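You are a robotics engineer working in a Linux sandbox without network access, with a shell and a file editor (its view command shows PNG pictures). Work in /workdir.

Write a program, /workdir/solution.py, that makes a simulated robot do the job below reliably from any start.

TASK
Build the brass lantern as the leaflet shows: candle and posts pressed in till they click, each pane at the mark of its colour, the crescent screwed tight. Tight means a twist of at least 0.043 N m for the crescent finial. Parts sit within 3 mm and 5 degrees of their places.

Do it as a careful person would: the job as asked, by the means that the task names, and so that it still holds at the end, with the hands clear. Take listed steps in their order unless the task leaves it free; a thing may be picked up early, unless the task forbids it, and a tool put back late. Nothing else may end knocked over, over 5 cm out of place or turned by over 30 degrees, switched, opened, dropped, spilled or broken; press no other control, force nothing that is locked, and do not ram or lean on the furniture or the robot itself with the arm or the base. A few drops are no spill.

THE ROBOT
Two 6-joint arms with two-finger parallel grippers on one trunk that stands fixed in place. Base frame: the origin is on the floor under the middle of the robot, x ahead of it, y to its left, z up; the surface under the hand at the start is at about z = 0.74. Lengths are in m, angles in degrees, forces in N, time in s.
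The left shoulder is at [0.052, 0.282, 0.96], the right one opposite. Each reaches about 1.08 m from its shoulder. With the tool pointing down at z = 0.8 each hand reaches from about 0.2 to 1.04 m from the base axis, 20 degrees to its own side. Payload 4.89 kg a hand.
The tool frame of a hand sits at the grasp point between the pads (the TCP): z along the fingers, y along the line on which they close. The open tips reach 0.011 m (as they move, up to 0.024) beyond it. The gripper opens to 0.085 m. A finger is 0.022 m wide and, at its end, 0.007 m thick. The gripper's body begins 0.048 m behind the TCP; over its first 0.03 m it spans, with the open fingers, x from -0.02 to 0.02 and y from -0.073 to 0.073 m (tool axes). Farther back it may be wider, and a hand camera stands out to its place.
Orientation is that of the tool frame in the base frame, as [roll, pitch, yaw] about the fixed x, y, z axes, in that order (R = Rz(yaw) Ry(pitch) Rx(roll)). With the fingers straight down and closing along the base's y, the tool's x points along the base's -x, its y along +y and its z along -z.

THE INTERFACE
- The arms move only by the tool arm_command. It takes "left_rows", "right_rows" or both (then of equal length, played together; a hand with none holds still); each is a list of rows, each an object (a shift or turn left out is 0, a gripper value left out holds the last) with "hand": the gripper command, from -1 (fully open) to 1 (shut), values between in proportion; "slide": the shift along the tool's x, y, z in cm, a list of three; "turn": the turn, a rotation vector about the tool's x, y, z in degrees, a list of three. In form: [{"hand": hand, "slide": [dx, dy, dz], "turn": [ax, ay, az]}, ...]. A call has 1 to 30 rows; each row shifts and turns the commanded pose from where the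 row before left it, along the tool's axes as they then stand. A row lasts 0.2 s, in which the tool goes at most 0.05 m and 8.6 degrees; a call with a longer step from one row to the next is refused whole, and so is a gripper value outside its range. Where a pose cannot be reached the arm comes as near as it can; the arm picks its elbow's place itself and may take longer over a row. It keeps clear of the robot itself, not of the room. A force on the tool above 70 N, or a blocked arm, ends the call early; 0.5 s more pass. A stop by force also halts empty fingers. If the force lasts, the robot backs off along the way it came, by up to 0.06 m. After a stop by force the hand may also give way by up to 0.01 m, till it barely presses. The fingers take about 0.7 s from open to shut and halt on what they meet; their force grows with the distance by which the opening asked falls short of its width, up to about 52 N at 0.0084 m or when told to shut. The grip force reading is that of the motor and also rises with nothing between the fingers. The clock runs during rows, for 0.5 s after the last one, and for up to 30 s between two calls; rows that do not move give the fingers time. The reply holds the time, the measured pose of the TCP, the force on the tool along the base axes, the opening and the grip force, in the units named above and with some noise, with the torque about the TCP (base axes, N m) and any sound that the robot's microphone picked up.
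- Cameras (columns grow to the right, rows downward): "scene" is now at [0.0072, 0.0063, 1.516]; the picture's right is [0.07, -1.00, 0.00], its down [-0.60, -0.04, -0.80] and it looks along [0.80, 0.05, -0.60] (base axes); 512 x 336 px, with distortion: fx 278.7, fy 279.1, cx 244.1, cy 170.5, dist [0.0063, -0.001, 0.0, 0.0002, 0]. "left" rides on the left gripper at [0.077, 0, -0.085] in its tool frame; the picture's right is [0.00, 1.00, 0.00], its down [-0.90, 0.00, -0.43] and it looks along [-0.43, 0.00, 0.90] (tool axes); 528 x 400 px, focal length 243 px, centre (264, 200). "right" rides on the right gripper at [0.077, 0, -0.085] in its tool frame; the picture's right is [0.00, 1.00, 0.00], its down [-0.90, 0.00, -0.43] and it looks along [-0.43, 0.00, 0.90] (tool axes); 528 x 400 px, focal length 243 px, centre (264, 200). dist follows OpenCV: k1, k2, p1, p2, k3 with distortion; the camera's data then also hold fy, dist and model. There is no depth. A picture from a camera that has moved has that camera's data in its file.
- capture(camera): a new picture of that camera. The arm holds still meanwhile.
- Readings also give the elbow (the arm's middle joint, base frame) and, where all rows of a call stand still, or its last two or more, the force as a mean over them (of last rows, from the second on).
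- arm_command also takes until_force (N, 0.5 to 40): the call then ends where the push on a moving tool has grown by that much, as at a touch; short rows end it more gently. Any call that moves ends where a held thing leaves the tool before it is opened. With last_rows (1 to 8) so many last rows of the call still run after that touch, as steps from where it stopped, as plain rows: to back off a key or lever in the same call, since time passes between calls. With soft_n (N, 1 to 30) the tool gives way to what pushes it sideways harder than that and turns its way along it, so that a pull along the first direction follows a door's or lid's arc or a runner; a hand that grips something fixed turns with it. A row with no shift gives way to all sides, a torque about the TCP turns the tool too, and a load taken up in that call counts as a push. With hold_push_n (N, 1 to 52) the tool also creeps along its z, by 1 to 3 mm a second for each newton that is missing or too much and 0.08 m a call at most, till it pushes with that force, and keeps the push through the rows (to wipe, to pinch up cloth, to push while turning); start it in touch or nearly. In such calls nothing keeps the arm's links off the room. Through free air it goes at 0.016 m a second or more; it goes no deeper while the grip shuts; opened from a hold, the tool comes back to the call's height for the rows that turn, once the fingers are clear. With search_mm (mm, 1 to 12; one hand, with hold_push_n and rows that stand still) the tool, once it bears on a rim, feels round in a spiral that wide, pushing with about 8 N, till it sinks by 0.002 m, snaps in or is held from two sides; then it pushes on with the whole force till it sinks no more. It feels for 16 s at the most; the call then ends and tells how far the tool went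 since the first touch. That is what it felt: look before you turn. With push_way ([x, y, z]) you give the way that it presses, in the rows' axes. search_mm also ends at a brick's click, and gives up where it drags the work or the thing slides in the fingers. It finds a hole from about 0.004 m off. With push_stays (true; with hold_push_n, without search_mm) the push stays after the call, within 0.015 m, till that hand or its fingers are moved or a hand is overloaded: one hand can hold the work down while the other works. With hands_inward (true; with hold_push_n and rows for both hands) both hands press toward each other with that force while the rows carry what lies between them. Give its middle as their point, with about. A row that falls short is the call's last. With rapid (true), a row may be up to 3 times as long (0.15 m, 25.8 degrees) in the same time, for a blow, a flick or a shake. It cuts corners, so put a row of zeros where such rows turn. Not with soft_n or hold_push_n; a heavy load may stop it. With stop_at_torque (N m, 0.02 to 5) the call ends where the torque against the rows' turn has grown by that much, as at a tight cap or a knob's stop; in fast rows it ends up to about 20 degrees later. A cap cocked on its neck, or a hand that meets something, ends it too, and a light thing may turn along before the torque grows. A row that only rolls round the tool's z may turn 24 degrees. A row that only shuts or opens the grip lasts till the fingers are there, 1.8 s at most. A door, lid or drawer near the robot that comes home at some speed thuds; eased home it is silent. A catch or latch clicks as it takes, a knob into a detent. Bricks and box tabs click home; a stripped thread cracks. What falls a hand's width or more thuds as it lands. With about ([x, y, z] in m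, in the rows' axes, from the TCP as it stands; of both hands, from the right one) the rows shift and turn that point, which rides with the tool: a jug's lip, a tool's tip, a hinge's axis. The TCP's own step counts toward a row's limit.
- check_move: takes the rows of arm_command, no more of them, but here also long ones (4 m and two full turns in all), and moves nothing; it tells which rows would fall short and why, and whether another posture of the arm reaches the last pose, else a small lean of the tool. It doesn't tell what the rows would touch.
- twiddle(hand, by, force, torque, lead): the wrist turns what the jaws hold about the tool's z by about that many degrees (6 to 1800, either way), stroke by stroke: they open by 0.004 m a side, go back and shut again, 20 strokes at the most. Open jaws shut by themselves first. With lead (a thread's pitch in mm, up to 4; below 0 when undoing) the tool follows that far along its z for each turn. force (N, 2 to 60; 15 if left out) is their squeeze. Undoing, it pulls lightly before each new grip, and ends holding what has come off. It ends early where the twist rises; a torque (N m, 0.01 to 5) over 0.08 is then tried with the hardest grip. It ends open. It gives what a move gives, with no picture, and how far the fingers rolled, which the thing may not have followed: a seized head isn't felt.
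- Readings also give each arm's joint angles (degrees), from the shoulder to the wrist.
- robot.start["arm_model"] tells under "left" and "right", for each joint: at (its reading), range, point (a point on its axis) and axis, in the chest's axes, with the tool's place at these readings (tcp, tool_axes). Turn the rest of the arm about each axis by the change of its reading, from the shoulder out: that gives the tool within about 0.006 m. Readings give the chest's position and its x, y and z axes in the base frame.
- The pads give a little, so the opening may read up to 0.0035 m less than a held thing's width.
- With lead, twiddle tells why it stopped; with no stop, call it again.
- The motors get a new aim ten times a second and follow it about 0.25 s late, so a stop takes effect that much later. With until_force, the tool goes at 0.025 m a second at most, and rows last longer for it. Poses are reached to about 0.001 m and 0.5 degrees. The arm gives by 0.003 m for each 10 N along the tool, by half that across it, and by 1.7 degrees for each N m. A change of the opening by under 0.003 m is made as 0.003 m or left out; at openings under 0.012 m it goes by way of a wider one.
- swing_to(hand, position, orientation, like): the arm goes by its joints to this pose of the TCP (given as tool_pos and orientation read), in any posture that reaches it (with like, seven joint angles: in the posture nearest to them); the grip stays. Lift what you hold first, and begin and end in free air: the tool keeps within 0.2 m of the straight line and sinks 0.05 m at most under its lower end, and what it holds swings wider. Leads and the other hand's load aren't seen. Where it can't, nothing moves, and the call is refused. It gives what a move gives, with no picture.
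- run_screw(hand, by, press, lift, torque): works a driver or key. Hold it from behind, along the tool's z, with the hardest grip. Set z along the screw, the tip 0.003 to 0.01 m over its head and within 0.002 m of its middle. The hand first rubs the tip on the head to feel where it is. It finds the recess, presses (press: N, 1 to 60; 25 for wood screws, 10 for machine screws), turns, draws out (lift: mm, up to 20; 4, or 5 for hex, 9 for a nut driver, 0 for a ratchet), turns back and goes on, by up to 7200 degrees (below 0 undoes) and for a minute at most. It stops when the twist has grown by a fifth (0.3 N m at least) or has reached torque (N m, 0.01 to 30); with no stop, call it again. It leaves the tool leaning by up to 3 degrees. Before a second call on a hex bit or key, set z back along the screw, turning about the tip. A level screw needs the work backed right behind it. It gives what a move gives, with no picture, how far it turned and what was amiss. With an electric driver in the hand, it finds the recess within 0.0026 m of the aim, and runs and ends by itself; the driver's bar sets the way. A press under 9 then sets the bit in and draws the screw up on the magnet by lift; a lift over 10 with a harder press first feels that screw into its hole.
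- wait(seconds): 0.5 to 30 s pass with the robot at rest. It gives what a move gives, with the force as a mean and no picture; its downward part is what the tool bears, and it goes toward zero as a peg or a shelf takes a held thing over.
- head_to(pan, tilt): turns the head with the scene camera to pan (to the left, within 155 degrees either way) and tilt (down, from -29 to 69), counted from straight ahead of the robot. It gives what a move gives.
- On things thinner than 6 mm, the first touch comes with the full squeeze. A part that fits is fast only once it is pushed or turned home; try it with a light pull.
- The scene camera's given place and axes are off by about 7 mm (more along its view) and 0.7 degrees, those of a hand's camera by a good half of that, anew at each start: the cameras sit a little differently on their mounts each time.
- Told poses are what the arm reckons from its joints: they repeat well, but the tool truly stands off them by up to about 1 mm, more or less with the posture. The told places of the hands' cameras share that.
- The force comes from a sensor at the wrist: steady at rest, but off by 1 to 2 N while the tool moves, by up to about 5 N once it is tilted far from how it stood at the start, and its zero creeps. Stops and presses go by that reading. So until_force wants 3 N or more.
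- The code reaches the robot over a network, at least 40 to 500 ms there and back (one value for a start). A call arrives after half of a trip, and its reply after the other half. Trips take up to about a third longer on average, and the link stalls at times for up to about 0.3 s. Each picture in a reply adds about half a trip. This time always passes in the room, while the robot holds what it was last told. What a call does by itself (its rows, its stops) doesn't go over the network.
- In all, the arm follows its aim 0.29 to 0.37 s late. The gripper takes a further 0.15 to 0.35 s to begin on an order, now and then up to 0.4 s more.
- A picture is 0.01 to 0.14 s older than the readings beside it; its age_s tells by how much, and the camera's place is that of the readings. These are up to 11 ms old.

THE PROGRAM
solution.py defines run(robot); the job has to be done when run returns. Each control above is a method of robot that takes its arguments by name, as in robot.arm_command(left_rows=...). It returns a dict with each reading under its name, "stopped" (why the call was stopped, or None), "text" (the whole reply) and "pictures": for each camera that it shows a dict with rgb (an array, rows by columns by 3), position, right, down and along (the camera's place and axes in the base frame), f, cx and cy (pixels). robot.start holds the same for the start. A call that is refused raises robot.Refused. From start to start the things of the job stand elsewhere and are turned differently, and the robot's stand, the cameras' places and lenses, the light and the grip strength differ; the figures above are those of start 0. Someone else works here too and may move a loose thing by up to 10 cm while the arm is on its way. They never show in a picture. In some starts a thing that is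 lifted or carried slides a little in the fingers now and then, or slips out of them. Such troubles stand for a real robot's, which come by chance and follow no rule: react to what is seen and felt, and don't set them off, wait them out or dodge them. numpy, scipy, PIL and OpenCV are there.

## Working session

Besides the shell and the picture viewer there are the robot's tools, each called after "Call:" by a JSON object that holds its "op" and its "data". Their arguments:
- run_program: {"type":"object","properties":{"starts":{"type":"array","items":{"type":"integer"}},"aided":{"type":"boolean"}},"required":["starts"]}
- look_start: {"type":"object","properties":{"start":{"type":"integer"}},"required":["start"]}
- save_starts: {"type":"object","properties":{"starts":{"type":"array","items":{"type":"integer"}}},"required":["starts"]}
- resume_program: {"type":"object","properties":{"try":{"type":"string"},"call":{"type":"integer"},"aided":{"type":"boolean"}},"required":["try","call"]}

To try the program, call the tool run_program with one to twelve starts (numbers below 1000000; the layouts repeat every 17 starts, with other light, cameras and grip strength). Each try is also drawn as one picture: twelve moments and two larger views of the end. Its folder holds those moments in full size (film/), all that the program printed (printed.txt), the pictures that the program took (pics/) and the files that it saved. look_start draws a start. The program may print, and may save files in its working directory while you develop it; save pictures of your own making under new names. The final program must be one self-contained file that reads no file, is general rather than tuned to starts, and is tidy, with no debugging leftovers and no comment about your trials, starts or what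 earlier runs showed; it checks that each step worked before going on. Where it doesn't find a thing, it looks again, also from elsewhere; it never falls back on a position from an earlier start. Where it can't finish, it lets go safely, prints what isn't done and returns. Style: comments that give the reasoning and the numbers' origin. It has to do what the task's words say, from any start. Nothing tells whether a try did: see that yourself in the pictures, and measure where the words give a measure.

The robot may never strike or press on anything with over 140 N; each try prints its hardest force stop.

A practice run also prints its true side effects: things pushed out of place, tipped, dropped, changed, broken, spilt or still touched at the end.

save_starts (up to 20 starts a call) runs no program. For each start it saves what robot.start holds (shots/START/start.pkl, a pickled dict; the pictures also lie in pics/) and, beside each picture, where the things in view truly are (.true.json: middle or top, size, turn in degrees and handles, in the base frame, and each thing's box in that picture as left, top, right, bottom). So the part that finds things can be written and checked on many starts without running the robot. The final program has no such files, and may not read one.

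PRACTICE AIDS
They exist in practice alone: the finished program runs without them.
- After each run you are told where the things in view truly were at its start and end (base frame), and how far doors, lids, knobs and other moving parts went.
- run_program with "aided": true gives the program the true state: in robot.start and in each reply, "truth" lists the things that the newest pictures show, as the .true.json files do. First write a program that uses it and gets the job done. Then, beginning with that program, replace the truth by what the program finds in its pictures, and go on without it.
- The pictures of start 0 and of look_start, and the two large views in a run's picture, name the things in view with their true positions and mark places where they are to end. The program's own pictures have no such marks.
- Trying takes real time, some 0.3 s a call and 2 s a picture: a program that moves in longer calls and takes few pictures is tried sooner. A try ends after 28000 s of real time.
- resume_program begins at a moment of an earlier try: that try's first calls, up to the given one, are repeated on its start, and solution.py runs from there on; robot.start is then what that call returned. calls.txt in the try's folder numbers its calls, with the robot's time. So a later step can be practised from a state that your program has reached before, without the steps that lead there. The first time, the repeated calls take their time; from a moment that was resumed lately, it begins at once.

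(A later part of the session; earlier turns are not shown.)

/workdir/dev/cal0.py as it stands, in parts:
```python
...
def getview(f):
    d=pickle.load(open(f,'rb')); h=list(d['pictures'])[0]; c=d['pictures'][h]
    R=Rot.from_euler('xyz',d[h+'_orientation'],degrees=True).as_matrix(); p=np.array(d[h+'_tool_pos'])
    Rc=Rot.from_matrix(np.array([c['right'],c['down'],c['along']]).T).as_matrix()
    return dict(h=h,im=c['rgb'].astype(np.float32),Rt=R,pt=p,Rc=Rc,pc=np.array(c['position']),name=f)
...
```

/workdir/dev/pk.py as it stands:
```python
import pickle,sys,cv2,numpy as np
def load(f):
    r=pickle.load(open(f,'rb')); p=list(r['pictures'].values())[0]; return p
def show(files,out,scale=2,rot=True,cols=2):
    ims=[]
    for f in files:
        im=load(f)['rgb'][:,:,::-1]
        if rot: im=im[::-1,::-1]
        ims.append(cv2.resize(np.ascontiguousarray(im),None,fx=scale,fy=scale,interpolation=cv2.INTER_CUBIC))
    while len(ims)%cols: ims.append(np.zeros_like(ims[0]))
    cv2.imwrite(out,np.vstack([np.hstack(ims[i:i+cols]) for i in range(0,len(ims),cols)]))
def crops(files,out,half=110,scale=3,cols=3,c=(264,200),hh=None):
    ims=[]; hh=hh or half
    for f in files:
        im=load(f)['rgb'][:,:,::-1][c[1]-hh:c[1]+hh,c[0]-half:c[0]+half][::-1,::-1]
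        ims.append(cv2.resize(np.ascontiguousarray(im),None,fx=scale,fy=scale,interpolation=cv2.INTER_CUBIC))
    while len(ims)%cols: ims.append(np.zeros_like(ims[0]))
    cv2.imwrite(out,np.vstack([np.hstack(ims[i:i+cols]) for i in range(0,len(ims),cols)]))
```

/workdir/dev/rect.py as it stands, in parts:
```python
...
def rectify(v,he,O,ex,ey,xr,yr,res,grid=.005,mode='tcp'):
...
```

Call:
{"op": "resume_program", "data": {"try": "008_start15", "call": 210, "aided": true}}

```text
start 15: the program ran to its end; ended at 481 s after 44 calls; force stops 0; side effects: none; picture: runs/009_start15/film.png
truly, at the start (base frame, m): lantern base middle [0.752, -0.037, 0.754], turned 85.0 degrees; red pane middle [0.706, -0.225, 0.798], turned -58.0 degrees; green pane middle [0.828, -0.302, 0.798], turned -58.0 degrees; blue pane middle [0.74, -0.281, 0.798], turned -58.0 degrees; red pane middle [0.794, -0.247, 0.798], turned -58.0 degrees; green pane middle [0.774, -0.336, 0.798], turned -58.0 degrees; blue pane middle [0.76, -0.192, 0.798], turned -58.0 degrees; lantern crown middle [0.956, 0.071, 0.747], turned 174.0 degrees; lantern dome middle [0.938, -0.264, 0.781], turned -99.0 degrees; battery candle middle [0.716, 0.123, 0.758], turned 101.0 degrees; lantern post middle [0.763, 0.35, 0.806], turned -120.0 degrees; lantern post middle [0.736, 0.302, 0.806], turned -120.0 degrees; lantern post middle [0.709, 0.254, 0.806], turned -120.0 degrees; lantern post middle [0.812, 0.322, 0.806], turned -120.0 degrees; lantern post middle [0.785, 0.274, 0.806], turned -120.0 degrees; lantern post middle [0.757, 0.226, 0.806], turned -120.0 degrees
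truly, at the end (base frame, m): lantern base middle [0.753, -0.038, 0.754], turned 85.0 degrees; red pane middle [0.73, 0.007, 0.802], turned 25.0 degrees; blue pane middle [0.78, 0.004, 0.802], turned -34.0 degrees; red pane middle [0.774, -0.083, 0.802], turned 25.0 degrees; green pane middle [0.703, -0.033, 0.802], turned 86.0 degrees; blue pane middle [0.723, -0.08, 0.802], turned -35.0 degrees; lantern crown middle [0.754, -0.038, 0.855], turned 85.0 degrees; lantern dome middle [0.754, -0.037, 0.896], turned -94.0 degrees; lantern post middle [0.757, 0.02, 0.811], turned -120.0 degrees; lantern post middle [0.705, -0.005, 0.811], turned -120.0 degrees; lantern post middle [0.7, -0.062, 0.811], turned -120.0 degrees; lantern post middle [0.8, -0.071, 0.811], turned -109.0 degrees; lantern post middle [0.805, -0.013, 0.811], turned -120.0 degrees; crescent finial middle [0.949, -0.106, 0.748], turned -136.0 degrees; grooved block middle [0.766, -0.264, 0.753], turned -58.0 degrees; drilled block middle [0.76, 0.288, 0.752], turned -120.0 degrees
grip 0.0420 t 417.1 pos [0.8034, -0.0313, 0.8756] [-179.9, 25.0, 85.8] F [-0.2, -0.1, -0.2] T [-0.02, -0.11, 0.04] w 0.042 0.1 stop  {}
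grip 0.0850 t 423.9 pos [0.6505, 0.2507, 0.9993] [-180.0, 0.1, 119.6] F [0.5, -0.2, -0.5] T [0.02, 0.03, 0.0] w 0.0853 0.0 stop  {}
grip 0.0450 t 428.1 pos [0.7007, -0.2496, 0.9803] [179.9, 0.0, 179.8] F [0.7, 0.0, -0.2] T [0.0, 0.12, 0.0] w 0.0452 0.0 stop  {}
grip 0.0000 t 435.6 pos [0.9383, -0.2645, 0.8212] [179.9, 0.0, 179.8] F [0.0, 0.8, 0.7] T [-0.08, 0.05, 0.0] w 0.0208 38.9 stop  {}
still t 438.0 pos [0.9386, -0.2645, 0.8702] [179.9, 0.0, 179.8] F [0.3, -0.1, -2.2] T [0.02, 0.05, 0.0] w 0.0208 38.6 stop  {}
touch t 467.2 pos [0.7537, -0.0371, 0.9353] [-180.0, 0.1, -175.4] F [0.3, 0.1, 2.2] T [-0.01, 0.19, 0.0] w 0.0208 38.5 stop stopped in row 18 (right hand): the forc {}
touch t 468.7 pos [0.7537, -0.0371, 0.9354] [-180.0, 0.2, -175.4] F [0.2, -0.1, 0.8] T [-0.02, 0.0, 0.0] w 0.0208 38.5 stop stopped in row 5 (right hand): the force {}
grip 0.0450 t 470.2 pos [0.7536, -0.0371, 0.9354] [-180.0, 0.2, -175.4] F [0.8, 0.1, 0.6] T [-0.02, 0.12, 0.0] w 0.0448 0.2 stop  {}
  truth [([0.754, -0.037, 0.896], -94.0, 0)]
```

```bash
cd /workdir; D=$(ls -d runs/* | tail -1); echo $D; tail -1 $D/calls.txt; cd dev; python3 -c "
from pk import *
d='../$D/'
show([d+n+'.pkl' for n in ['dome_under0','dome_under1','grip0','grip1','dome_over','dome_side1']],'../view/a.png',1.4,cols=2)
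"
```

```text
runs/009_start15
254 481.3 s capture
```

View /workdir/view/a.png

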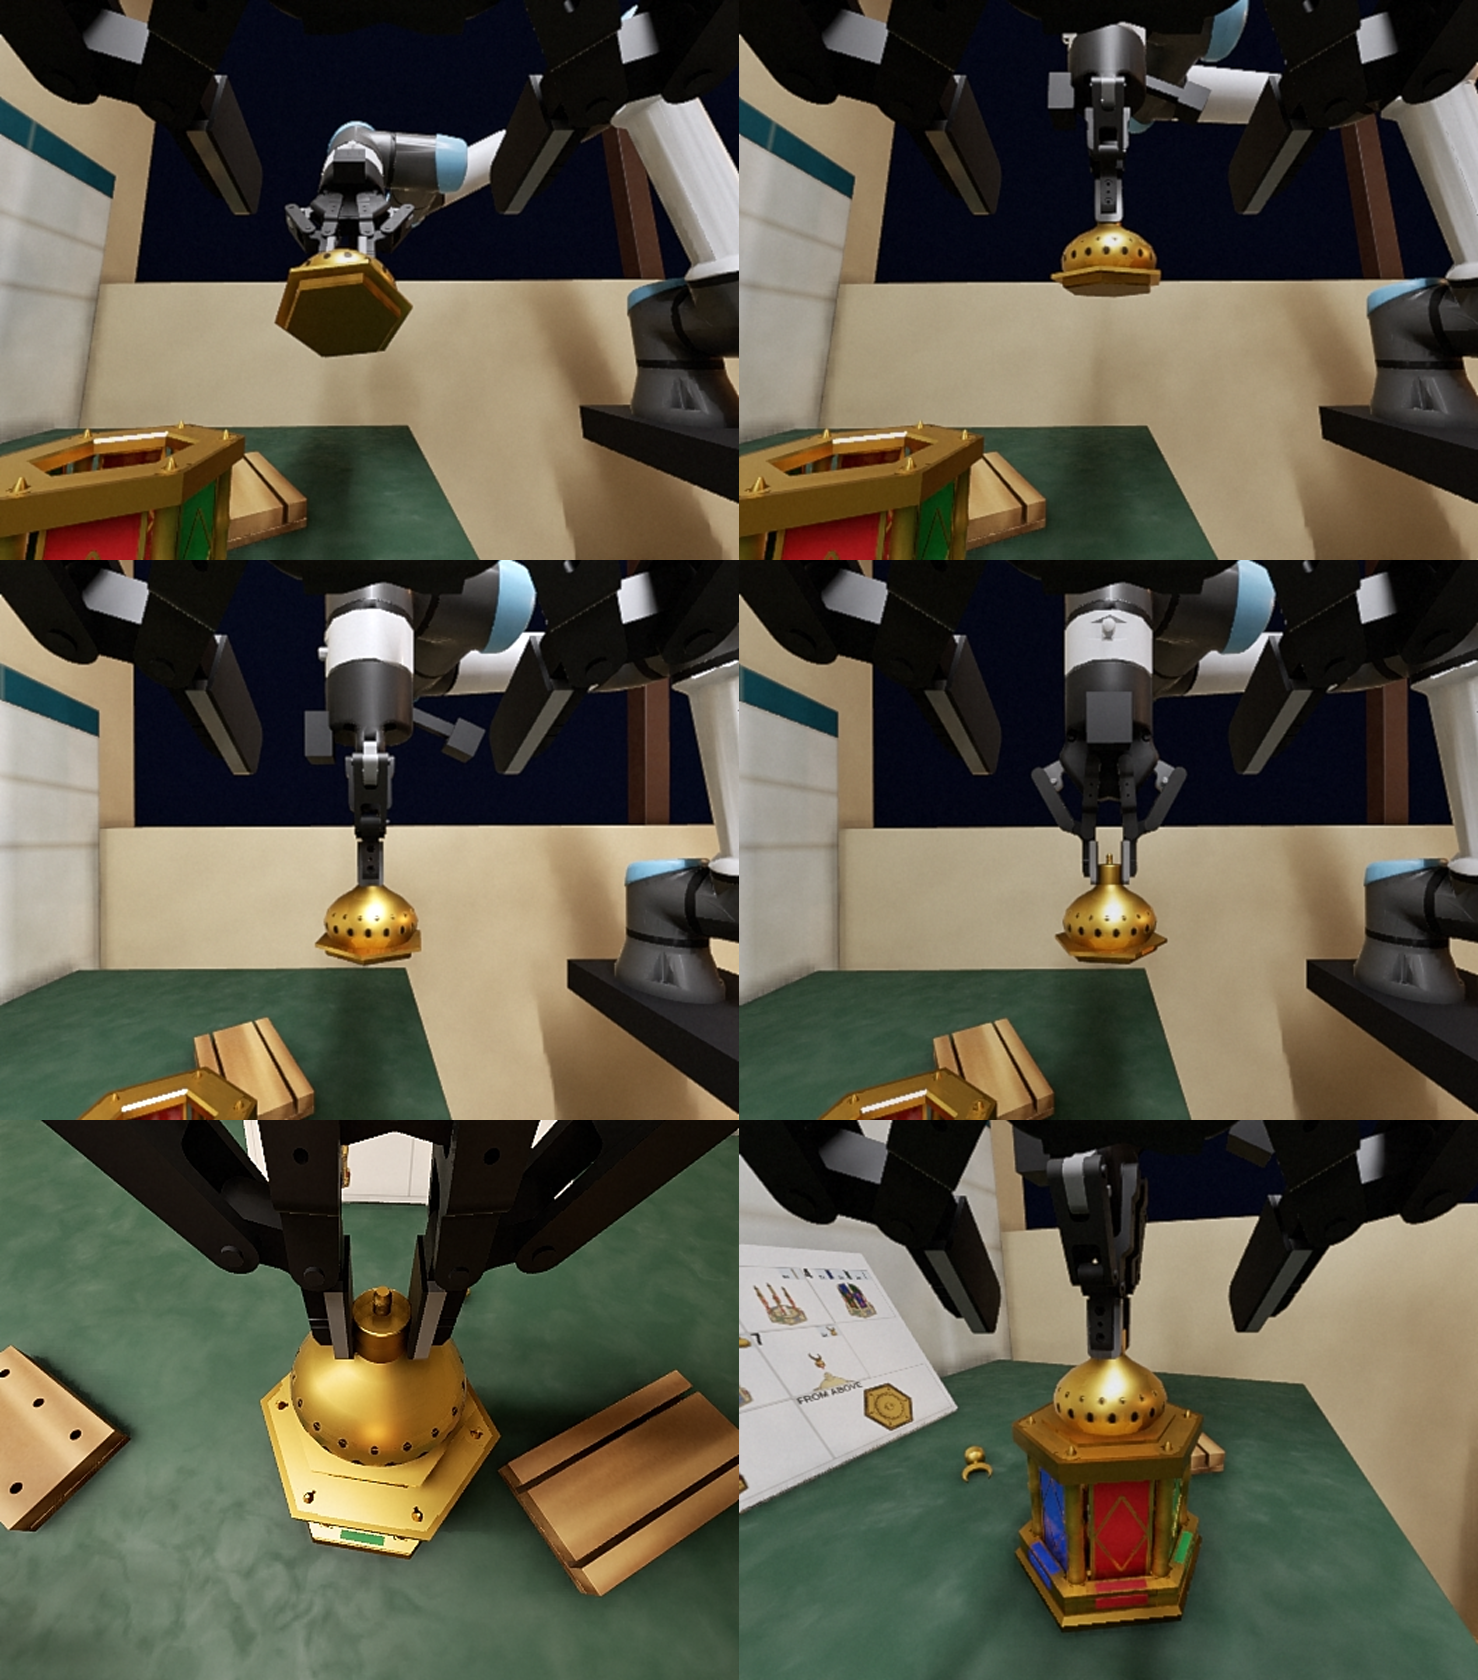

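```bash
cd /workdir
cd dev; python3 - <<'E'
from rect import *
d='../runs/009_start15/'
ims=[]
for n,ex in [('grip0',[1,0,0]),('grip1',[1,0,0])]:
    v=getview(d+n+'.pkl'); v['im']=255*(v['im']/255)**.6
    ims.append(rectify(v,HE['left'],[.60,-.1,1.05],ex,[0,0,1],(-.11,.09),(-.09,.2),.0003,grid=.01))
v=getview(d+'dome_under1.pkl'); 
a=rectify(v,HE['left'],[.60,-.1,1.05-.081],[1,0,0],[0,0,1],(-.055,.055),(-.015,.085),.0002)
v=getview(d+'grip1.pkl'); 
b=rectify(v,HE['left'],[.60,-.1,1.05-.081],[1,0,0],[0,0,1],(-.055,.055),(-.008,.092),.0002)
r=np.vstack([a,b])[:ims[0].shape[0]]
cv2.imwrite('../view/a.png',np.hstack(ims+[r]))
d='../runs/004_start0/'
ims=[]
for i in [3,5]:
    v=getview(d+'cres_right%d.pkl'%i)
    ims.append(rectify(v,np.zeros(6),[.675,-.232,.748],[1,0,0],[0,1,0],(-.035,.035),(-.025,.025),.0001))
cv2.imwrite('../view/b.png',np.hstack(ims))
E
```

```text
(no output)
```

View /workdir/view/a.png

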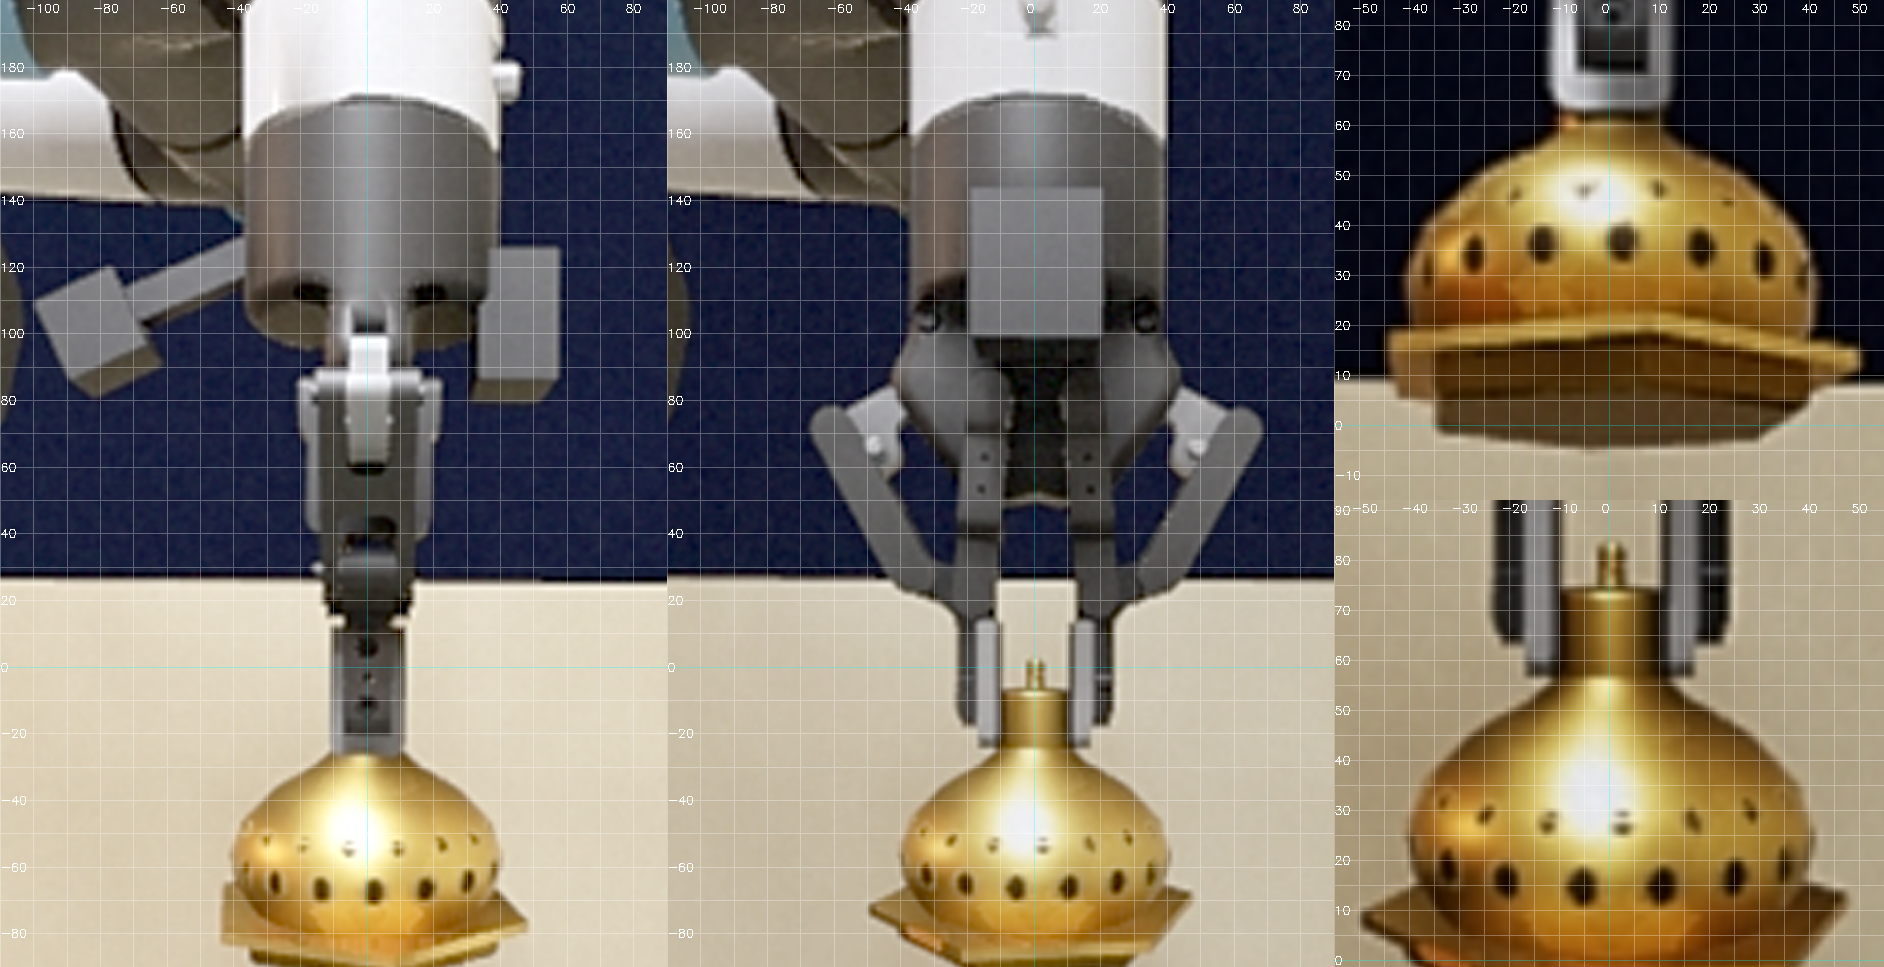

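View /workdir/view/b.png

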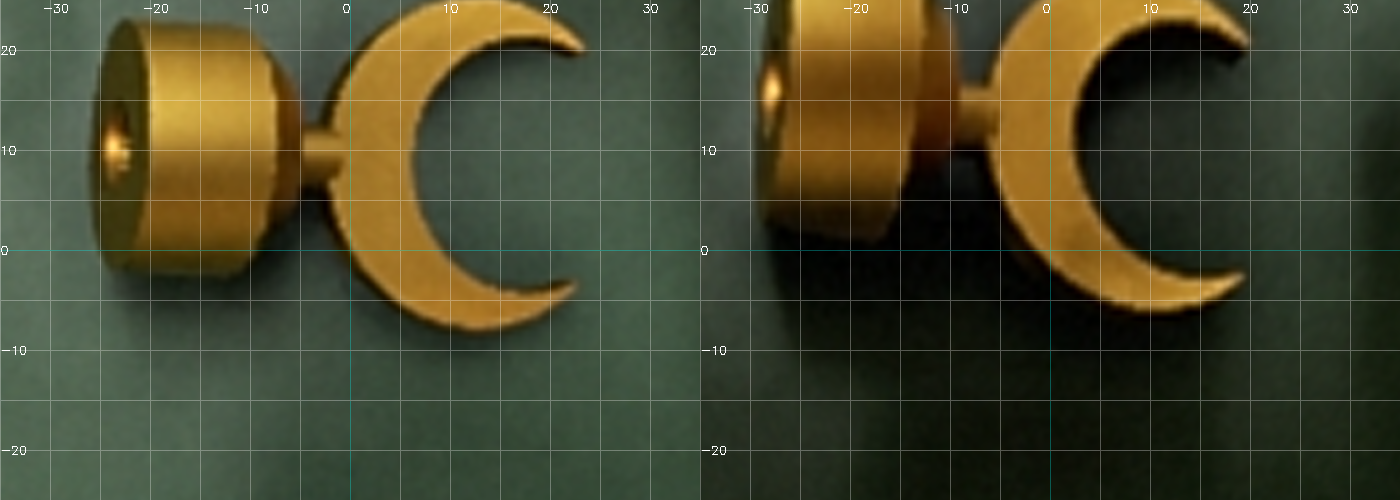

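```bash
cd /workdir
cd dev; python3 - <<'E'
import pickle,numpy as np,cv2
ims=[]
for s in range(17):
    d=pickle.load(open(f'../shots/{s}/start.pkl','rb'))
    for h in ['left','right']:
        im=cv2.GaussianBlur(d['pictures'][h]['rgb'].astype(np.float32),(0,0),.7)
        r,g,b=im.transpose(2,0,1); S=r+g+b+30
        t=(g>r*1.1)&(g>b*1.05)&(S>80)
        a=(g-r)/S; y=(r-b)/S
        fing=im[370:,:60].reshape(-1,3)
        if s<9: print(s,h,'table',np.median(im[t],0).round(),'g-r',np.percentile(a[t],[2,50,98]).round(3),'r-b',np.percentile(y[t],[1,50,99]).round(3),'S',np.percentile(S[t]-30,[1,99]).round(),'fing',np.median(fing,0).round())
        if h=='right' and s%2==0 and s<12: ims.append(d['pictures'][h]['rgb'][::-1,::-1,::-1])
cv2.imwrite('../view/a.png',np.vstack([np.hstack(ims[i:i+3]) for i in (0,3)]))
E
```

```text
0 left table [63. 80. 59.] g-r [0.04  0.071 0.107] r-b [-0.004  0.015  0.051] S [126. 298.] fing [4. 3. 2.]
0 right table [67. 87. 67.] g-r [0.046 0.08  0.115] r-b [-0.014  0.004  0.06 ] S [100. 336.] fing [4. 3. 2.]
1 left table [73. 94. 71.] g-r [0.047 0.077 0.11 ] r-b [-0.013  0.004  0.042] S [141. 333.] fing [5. 4. 3.]
1 right table [58. 80. 61.] g-r [0.056 0.092 0.128] r-b [-0.032 -0.013  0.08 ] S [ 80. 300.] fing [4. 3. 2.]
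2 left table [ 75. 101.  79.] g-r [0.06  0.089 0.119] r-b [-0.031 -0.016  0.045] S [132. 362.] fing [18. 12.  8.]
2 right table [67. 89. 68.] g-r [0.051 0.084 0.113] r-b [-0.016  0.001  0.073] S [ 99. 327.] fing [3. 3. 2.]
3 left table [69. 90. 71.] g-r [0.051 0.082 0.116] r-b [-0.03  -0.013  0.025] S [129. 334.] fing [5. 4. 3.]
3 right table [63. 81. 62.] g-r [0.038 0.074 0.107] r-b [-0.009  0.009  0.067] S [ 88. 295.] fing [4. 3. 2.]
4 left table [ 81. 101.  77.] g-r [0.041 0.07  0.104] r-b [-0.007  0.009  0.042] S [152. 355.] fing [10.  7.  5.]
4 right table [58. 76. 57.] g-r [0.043 0.079 0.114] r-b [-0.012  0.004  0.07 ] S [ 79. 297.] fing [3. 2. 2.]
5 left table [ 77. 106.  86.] g-r [0.052 0.093 0.116] r-b [-0.043 -0.03   0.069] S [ 69. 339.] fing [4. 4. 3.]
5 right table [67. 90. 72.] g-r [0.046 0.087 0.122] r-b [-0.036 -0.018  0.053] S [ 99. 387.] fing [3. 2. 2.]
6 left table [67. 88. 67.] g-r [0.05  0.079 0.109] r-b [-0.014 -0.001  0.053] S [120. 315.] fing [3. 3. 2.]
6 right table [71. 87. 62.] g-r [0.032 0.055 0.089] r-b [0.02  0.041 0.103] S [ 84. 316.] fing [3. 2. 2.]
7 left table [72. 91. 70.] g-r [0.046 0.076 0.11 ] r-b [-0.016  0.003  0.04 ] S [132. 324.] fing [3. 3. 3.]
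7 right table [60. 81. 62.] g-r [0.05  0.089 0.126] r-b [-0.022 -0.005  0.069] S [ 83. 319.] fing [4. 4. 3.]
8 left table [69. 89. 70.] g-r [0.051 0.078 0.109] r-b [-0.019 -0.004  0.039] S [127. 318.] fing [5. 4. 4.]
8 right table [60. 77. 59.] g-r [0.037 0.075 0.11 ] r-b [-0.01   0.006  0.078] S [ 73. 336.] fing [4. 3. 2.]
```

View /workdir/view/a.png

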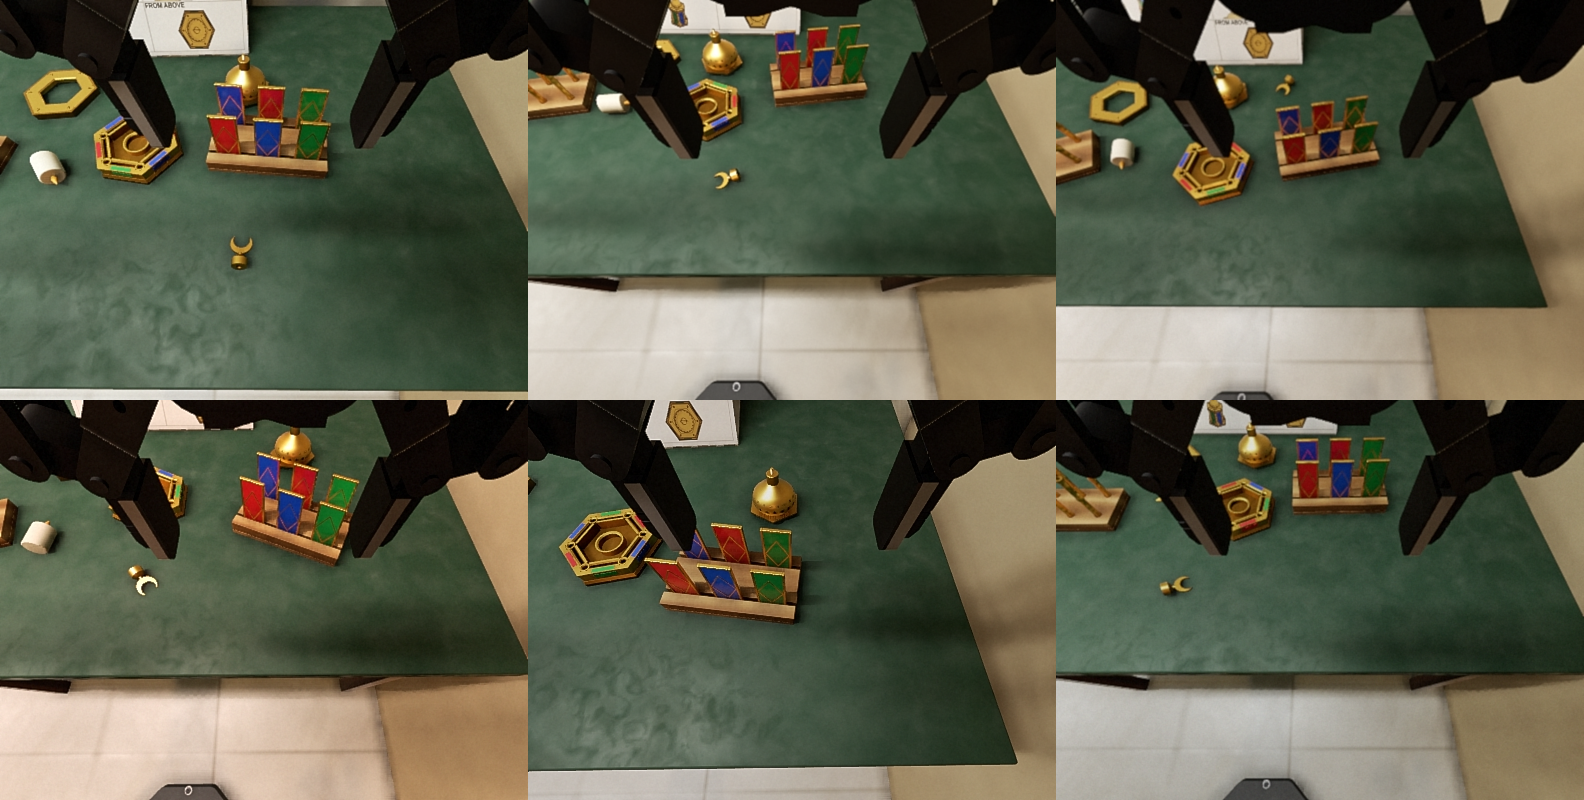

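```bash
cd /workdir; ls; ls dev runs; cat dev/lib0.py
```

```text
dev
pics
runs
shots
solution.py
start0
view
dev:
cal0.py
cal_cam.npy
cal_mix.npy
cal_tcp.npy
kin.py
lib0.py
mont.py
pk.py
rect.py

runs:
002_start1
003_start0
004_start0
004_start15
004_start7
005_start15
006_start15
007_start15
008_start15
009_start15
import numpy as np
from scipy.spatial.transform import Rotation as Rot
def ik(h,p,R):
    """returns joints (deg) and spare reach (m)"""
    s=1 if h=='right' else -1
    W=p-0.2418*R[:,2]-np.array([0.06,-0.42*s,0.96])
    r=np.hypot(W[0],W[1]); az=np.arctan2(W[1],W[0])-s*np.arcsin(0.134/r)
    f=np.array([np.cos(az),np.sin(az),0]); n=np.array([-f[1],f[0],0])
    e=np.cross(R[:,2],n); e/=np.linalg.norm(e)
    V=W-0.1*e; a,b=V@f,V[2]; d=np.hypot(a,b)
    c=np.clip((d*d-.425**2-.392**2)/(2*.425*.392),-1,1); q3=np.arccos(c)
    q2=np.arctan2(a,b)-np.arctan2(.392*np.sin(q3),.425+.392*np.cos(q3))
    q4=q2+q3+np.arctan2(e[2],e@f)
    q5=np.arccos(s*R[:,2]@n)
    q6=s*np.arctan2(e@R[:,1],-e@R[:,0])
    return np.degrees([s*az,q2,q3,q4,q5,q6]),.817-d
import numpy as np, cv2, pickle, json
from scipy.spatial.transform import Rotation as Rot
def Rz(d): return Rot.from_euler('z',d,degrees=True).as_matrix()
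def Ry(d): return Rot.from_euler('y',d,degrees=True).as_matrix()
def Rx(d): return Rot.from_euler('x',d,degrees=True).as_matrix()
DOWN=np.diag([-1.,1,-1])
CAM=np.array([.077,0,-.085]); ALONG=np.array([-.43,0,.903])
class Bot:
    def __init__(s,robot):
        s.r=robot; s.last=robot.start; s.n=0; s.aim={h:s.pose(h) for h in ('left','right')}
    def pose(s,h):
        return np.array(s.last[h+'_tool_pos']),Rot.from_euler('xyz',s.last[h+'_orientation'],degrees=True).as_matrix()
    def rows(s,h,p,R,step=.045,ang=8,grip=None):
        p0,R0=s.aim[h]; p=np.array(p,float)
        rv=Rot.from_matrix(R0.T@R).as_rotvec()
        n=max(1,int(np.ceil(np.linalg.norm(p-p0)/step)),int(np.ceil(np.degrees(np.linalg.norm(rv))/ang)))
        out=[]
        for i in range(n):
            Ri=R0@Rot.from_rotvec(rv*i/n).as_matrix()
            row={'slide':list(map(float,Ri.T@(p-p0)/n*100)),'turn':list(map(float,np.degrees(rv)/n))}
            if grip is not None: row['hand']=grip
            out.append(row)
        return out
    def cmd(s,h,rows,**k):
        s.last=s.r.arm_command(**{h+'_rows':rows},**k)
        p,R=s.aim[h]
        for r in rows:
            p=p+R@np.array(r.get('slide',[0,0,0]))/100; R=R@Rot.from_rotvec(np.radians(r.get('turn',[0,0,0]))).as_matrix()
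        s.aim[h]=(p,R)
        if s.last['stopped'] or 'hold_push_n' in k or 'soft_n' in k: s.aim[h]=s.pose(h)
        return s.last
    def go(s,h,p,R=None,step=.045,ang=8,grip=None,**k):
        if R is None: R=s.aim[h][1]
        if ik(h,np.array(p),R)[1]<0.002 or abs(ik(h,np.array(p),R)[0][5])>172: print('UNREACHABLE',h,p,ik(h,np.array(p),R)); return None
        rows=s.rows(h,p,R,step,ang,grip)
        for i in range(0,len(rows),30): s.cmd(h,rows[i:i+30],**k)
        q,Q=s.pose(h)
        if 'sound' in str(s.last['text']): print('SOUND',[l for l in s.last['text'].split('\n') if 'sound' in l])
        if s.last['stopped']: print('go',h,np.round(p,4),'err mm',np.round((q-p)*1e3,1),'deg',np.degrees(Rot.from_matrix(Q@R.T).as_rotvec()).round(2),s.last['stopped'],'t',s.last['clock'],list(s.last.get('pictures',{})))
        return s.last
    def look(s,h,target,R,dist):
        return s.go(h,np.array(target)-R@(CAM+ALONG*dist),R)
    def cap(s,h,name):
        r=s.r.capture(camera=h); s.last={**s.last,**r}
        pickle.dump({k:v for k,v in s.last.items()},open(name+'.pkl','wb'))
        return r['pictures'][h]

    def grip(s,h,w):
        s.cmd(h,[{'hand':float(np.clip(1-2*w/0.085,-1,1))}]); s.rep(h,'grip %.4f'%w)
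    def rep(s,h,tag=''):
        L=s.last; print(tag,'t',L['clock'],'pos',L[h+'_tool_pos'],L[h+'_orientation'],'F',L[h+'_ft_force'],'T',L[h+'_ft_torque'],'w',L[h+'_width'],L[h+'_finger_force'],'stop',(L['stopped'] or '')[:40],{k:v for k,v in L.items() if not k.startswith(('stopped','left_','right_','chest','head','right joints','left joints')) and k not in('stops so far','text','truth','pictures','clock','stopped','taken')})
def T(truth,name): return [t for t in truth if name in t['name']]
def touch(b,h,dist,f=4,step=0.002,d=(0,0,-1),**k):
    p,R=b.aim[h]; b.cmd(h,b.rows(h,p+np.array(d)*dist,R,step=step),until_force=f,**k); b.rep(h,'touch')
def still(b,h,n=3,tag='still'):
    b.cmd(h,[{}]*n); b.rep(h,tag)
def show(b,h,name):
    b.n+=1; b.cap(h,'show%d'%b.n); print('  truth',[(t['centre'],t['yaw'],t['tilt']) for t in T(b.last['truth'],name)])
Z=np.array([0,0,1.])
def frame(x,z): return np.array([x,np.cross(z,x),z]).T
def wrap(a,p=360): return (a+p/2)%p-p/2
def extra(b): return [l for l in b.last['text'].split('\n') if not l.startswith(('left','right','chest','head','clock'))]
```

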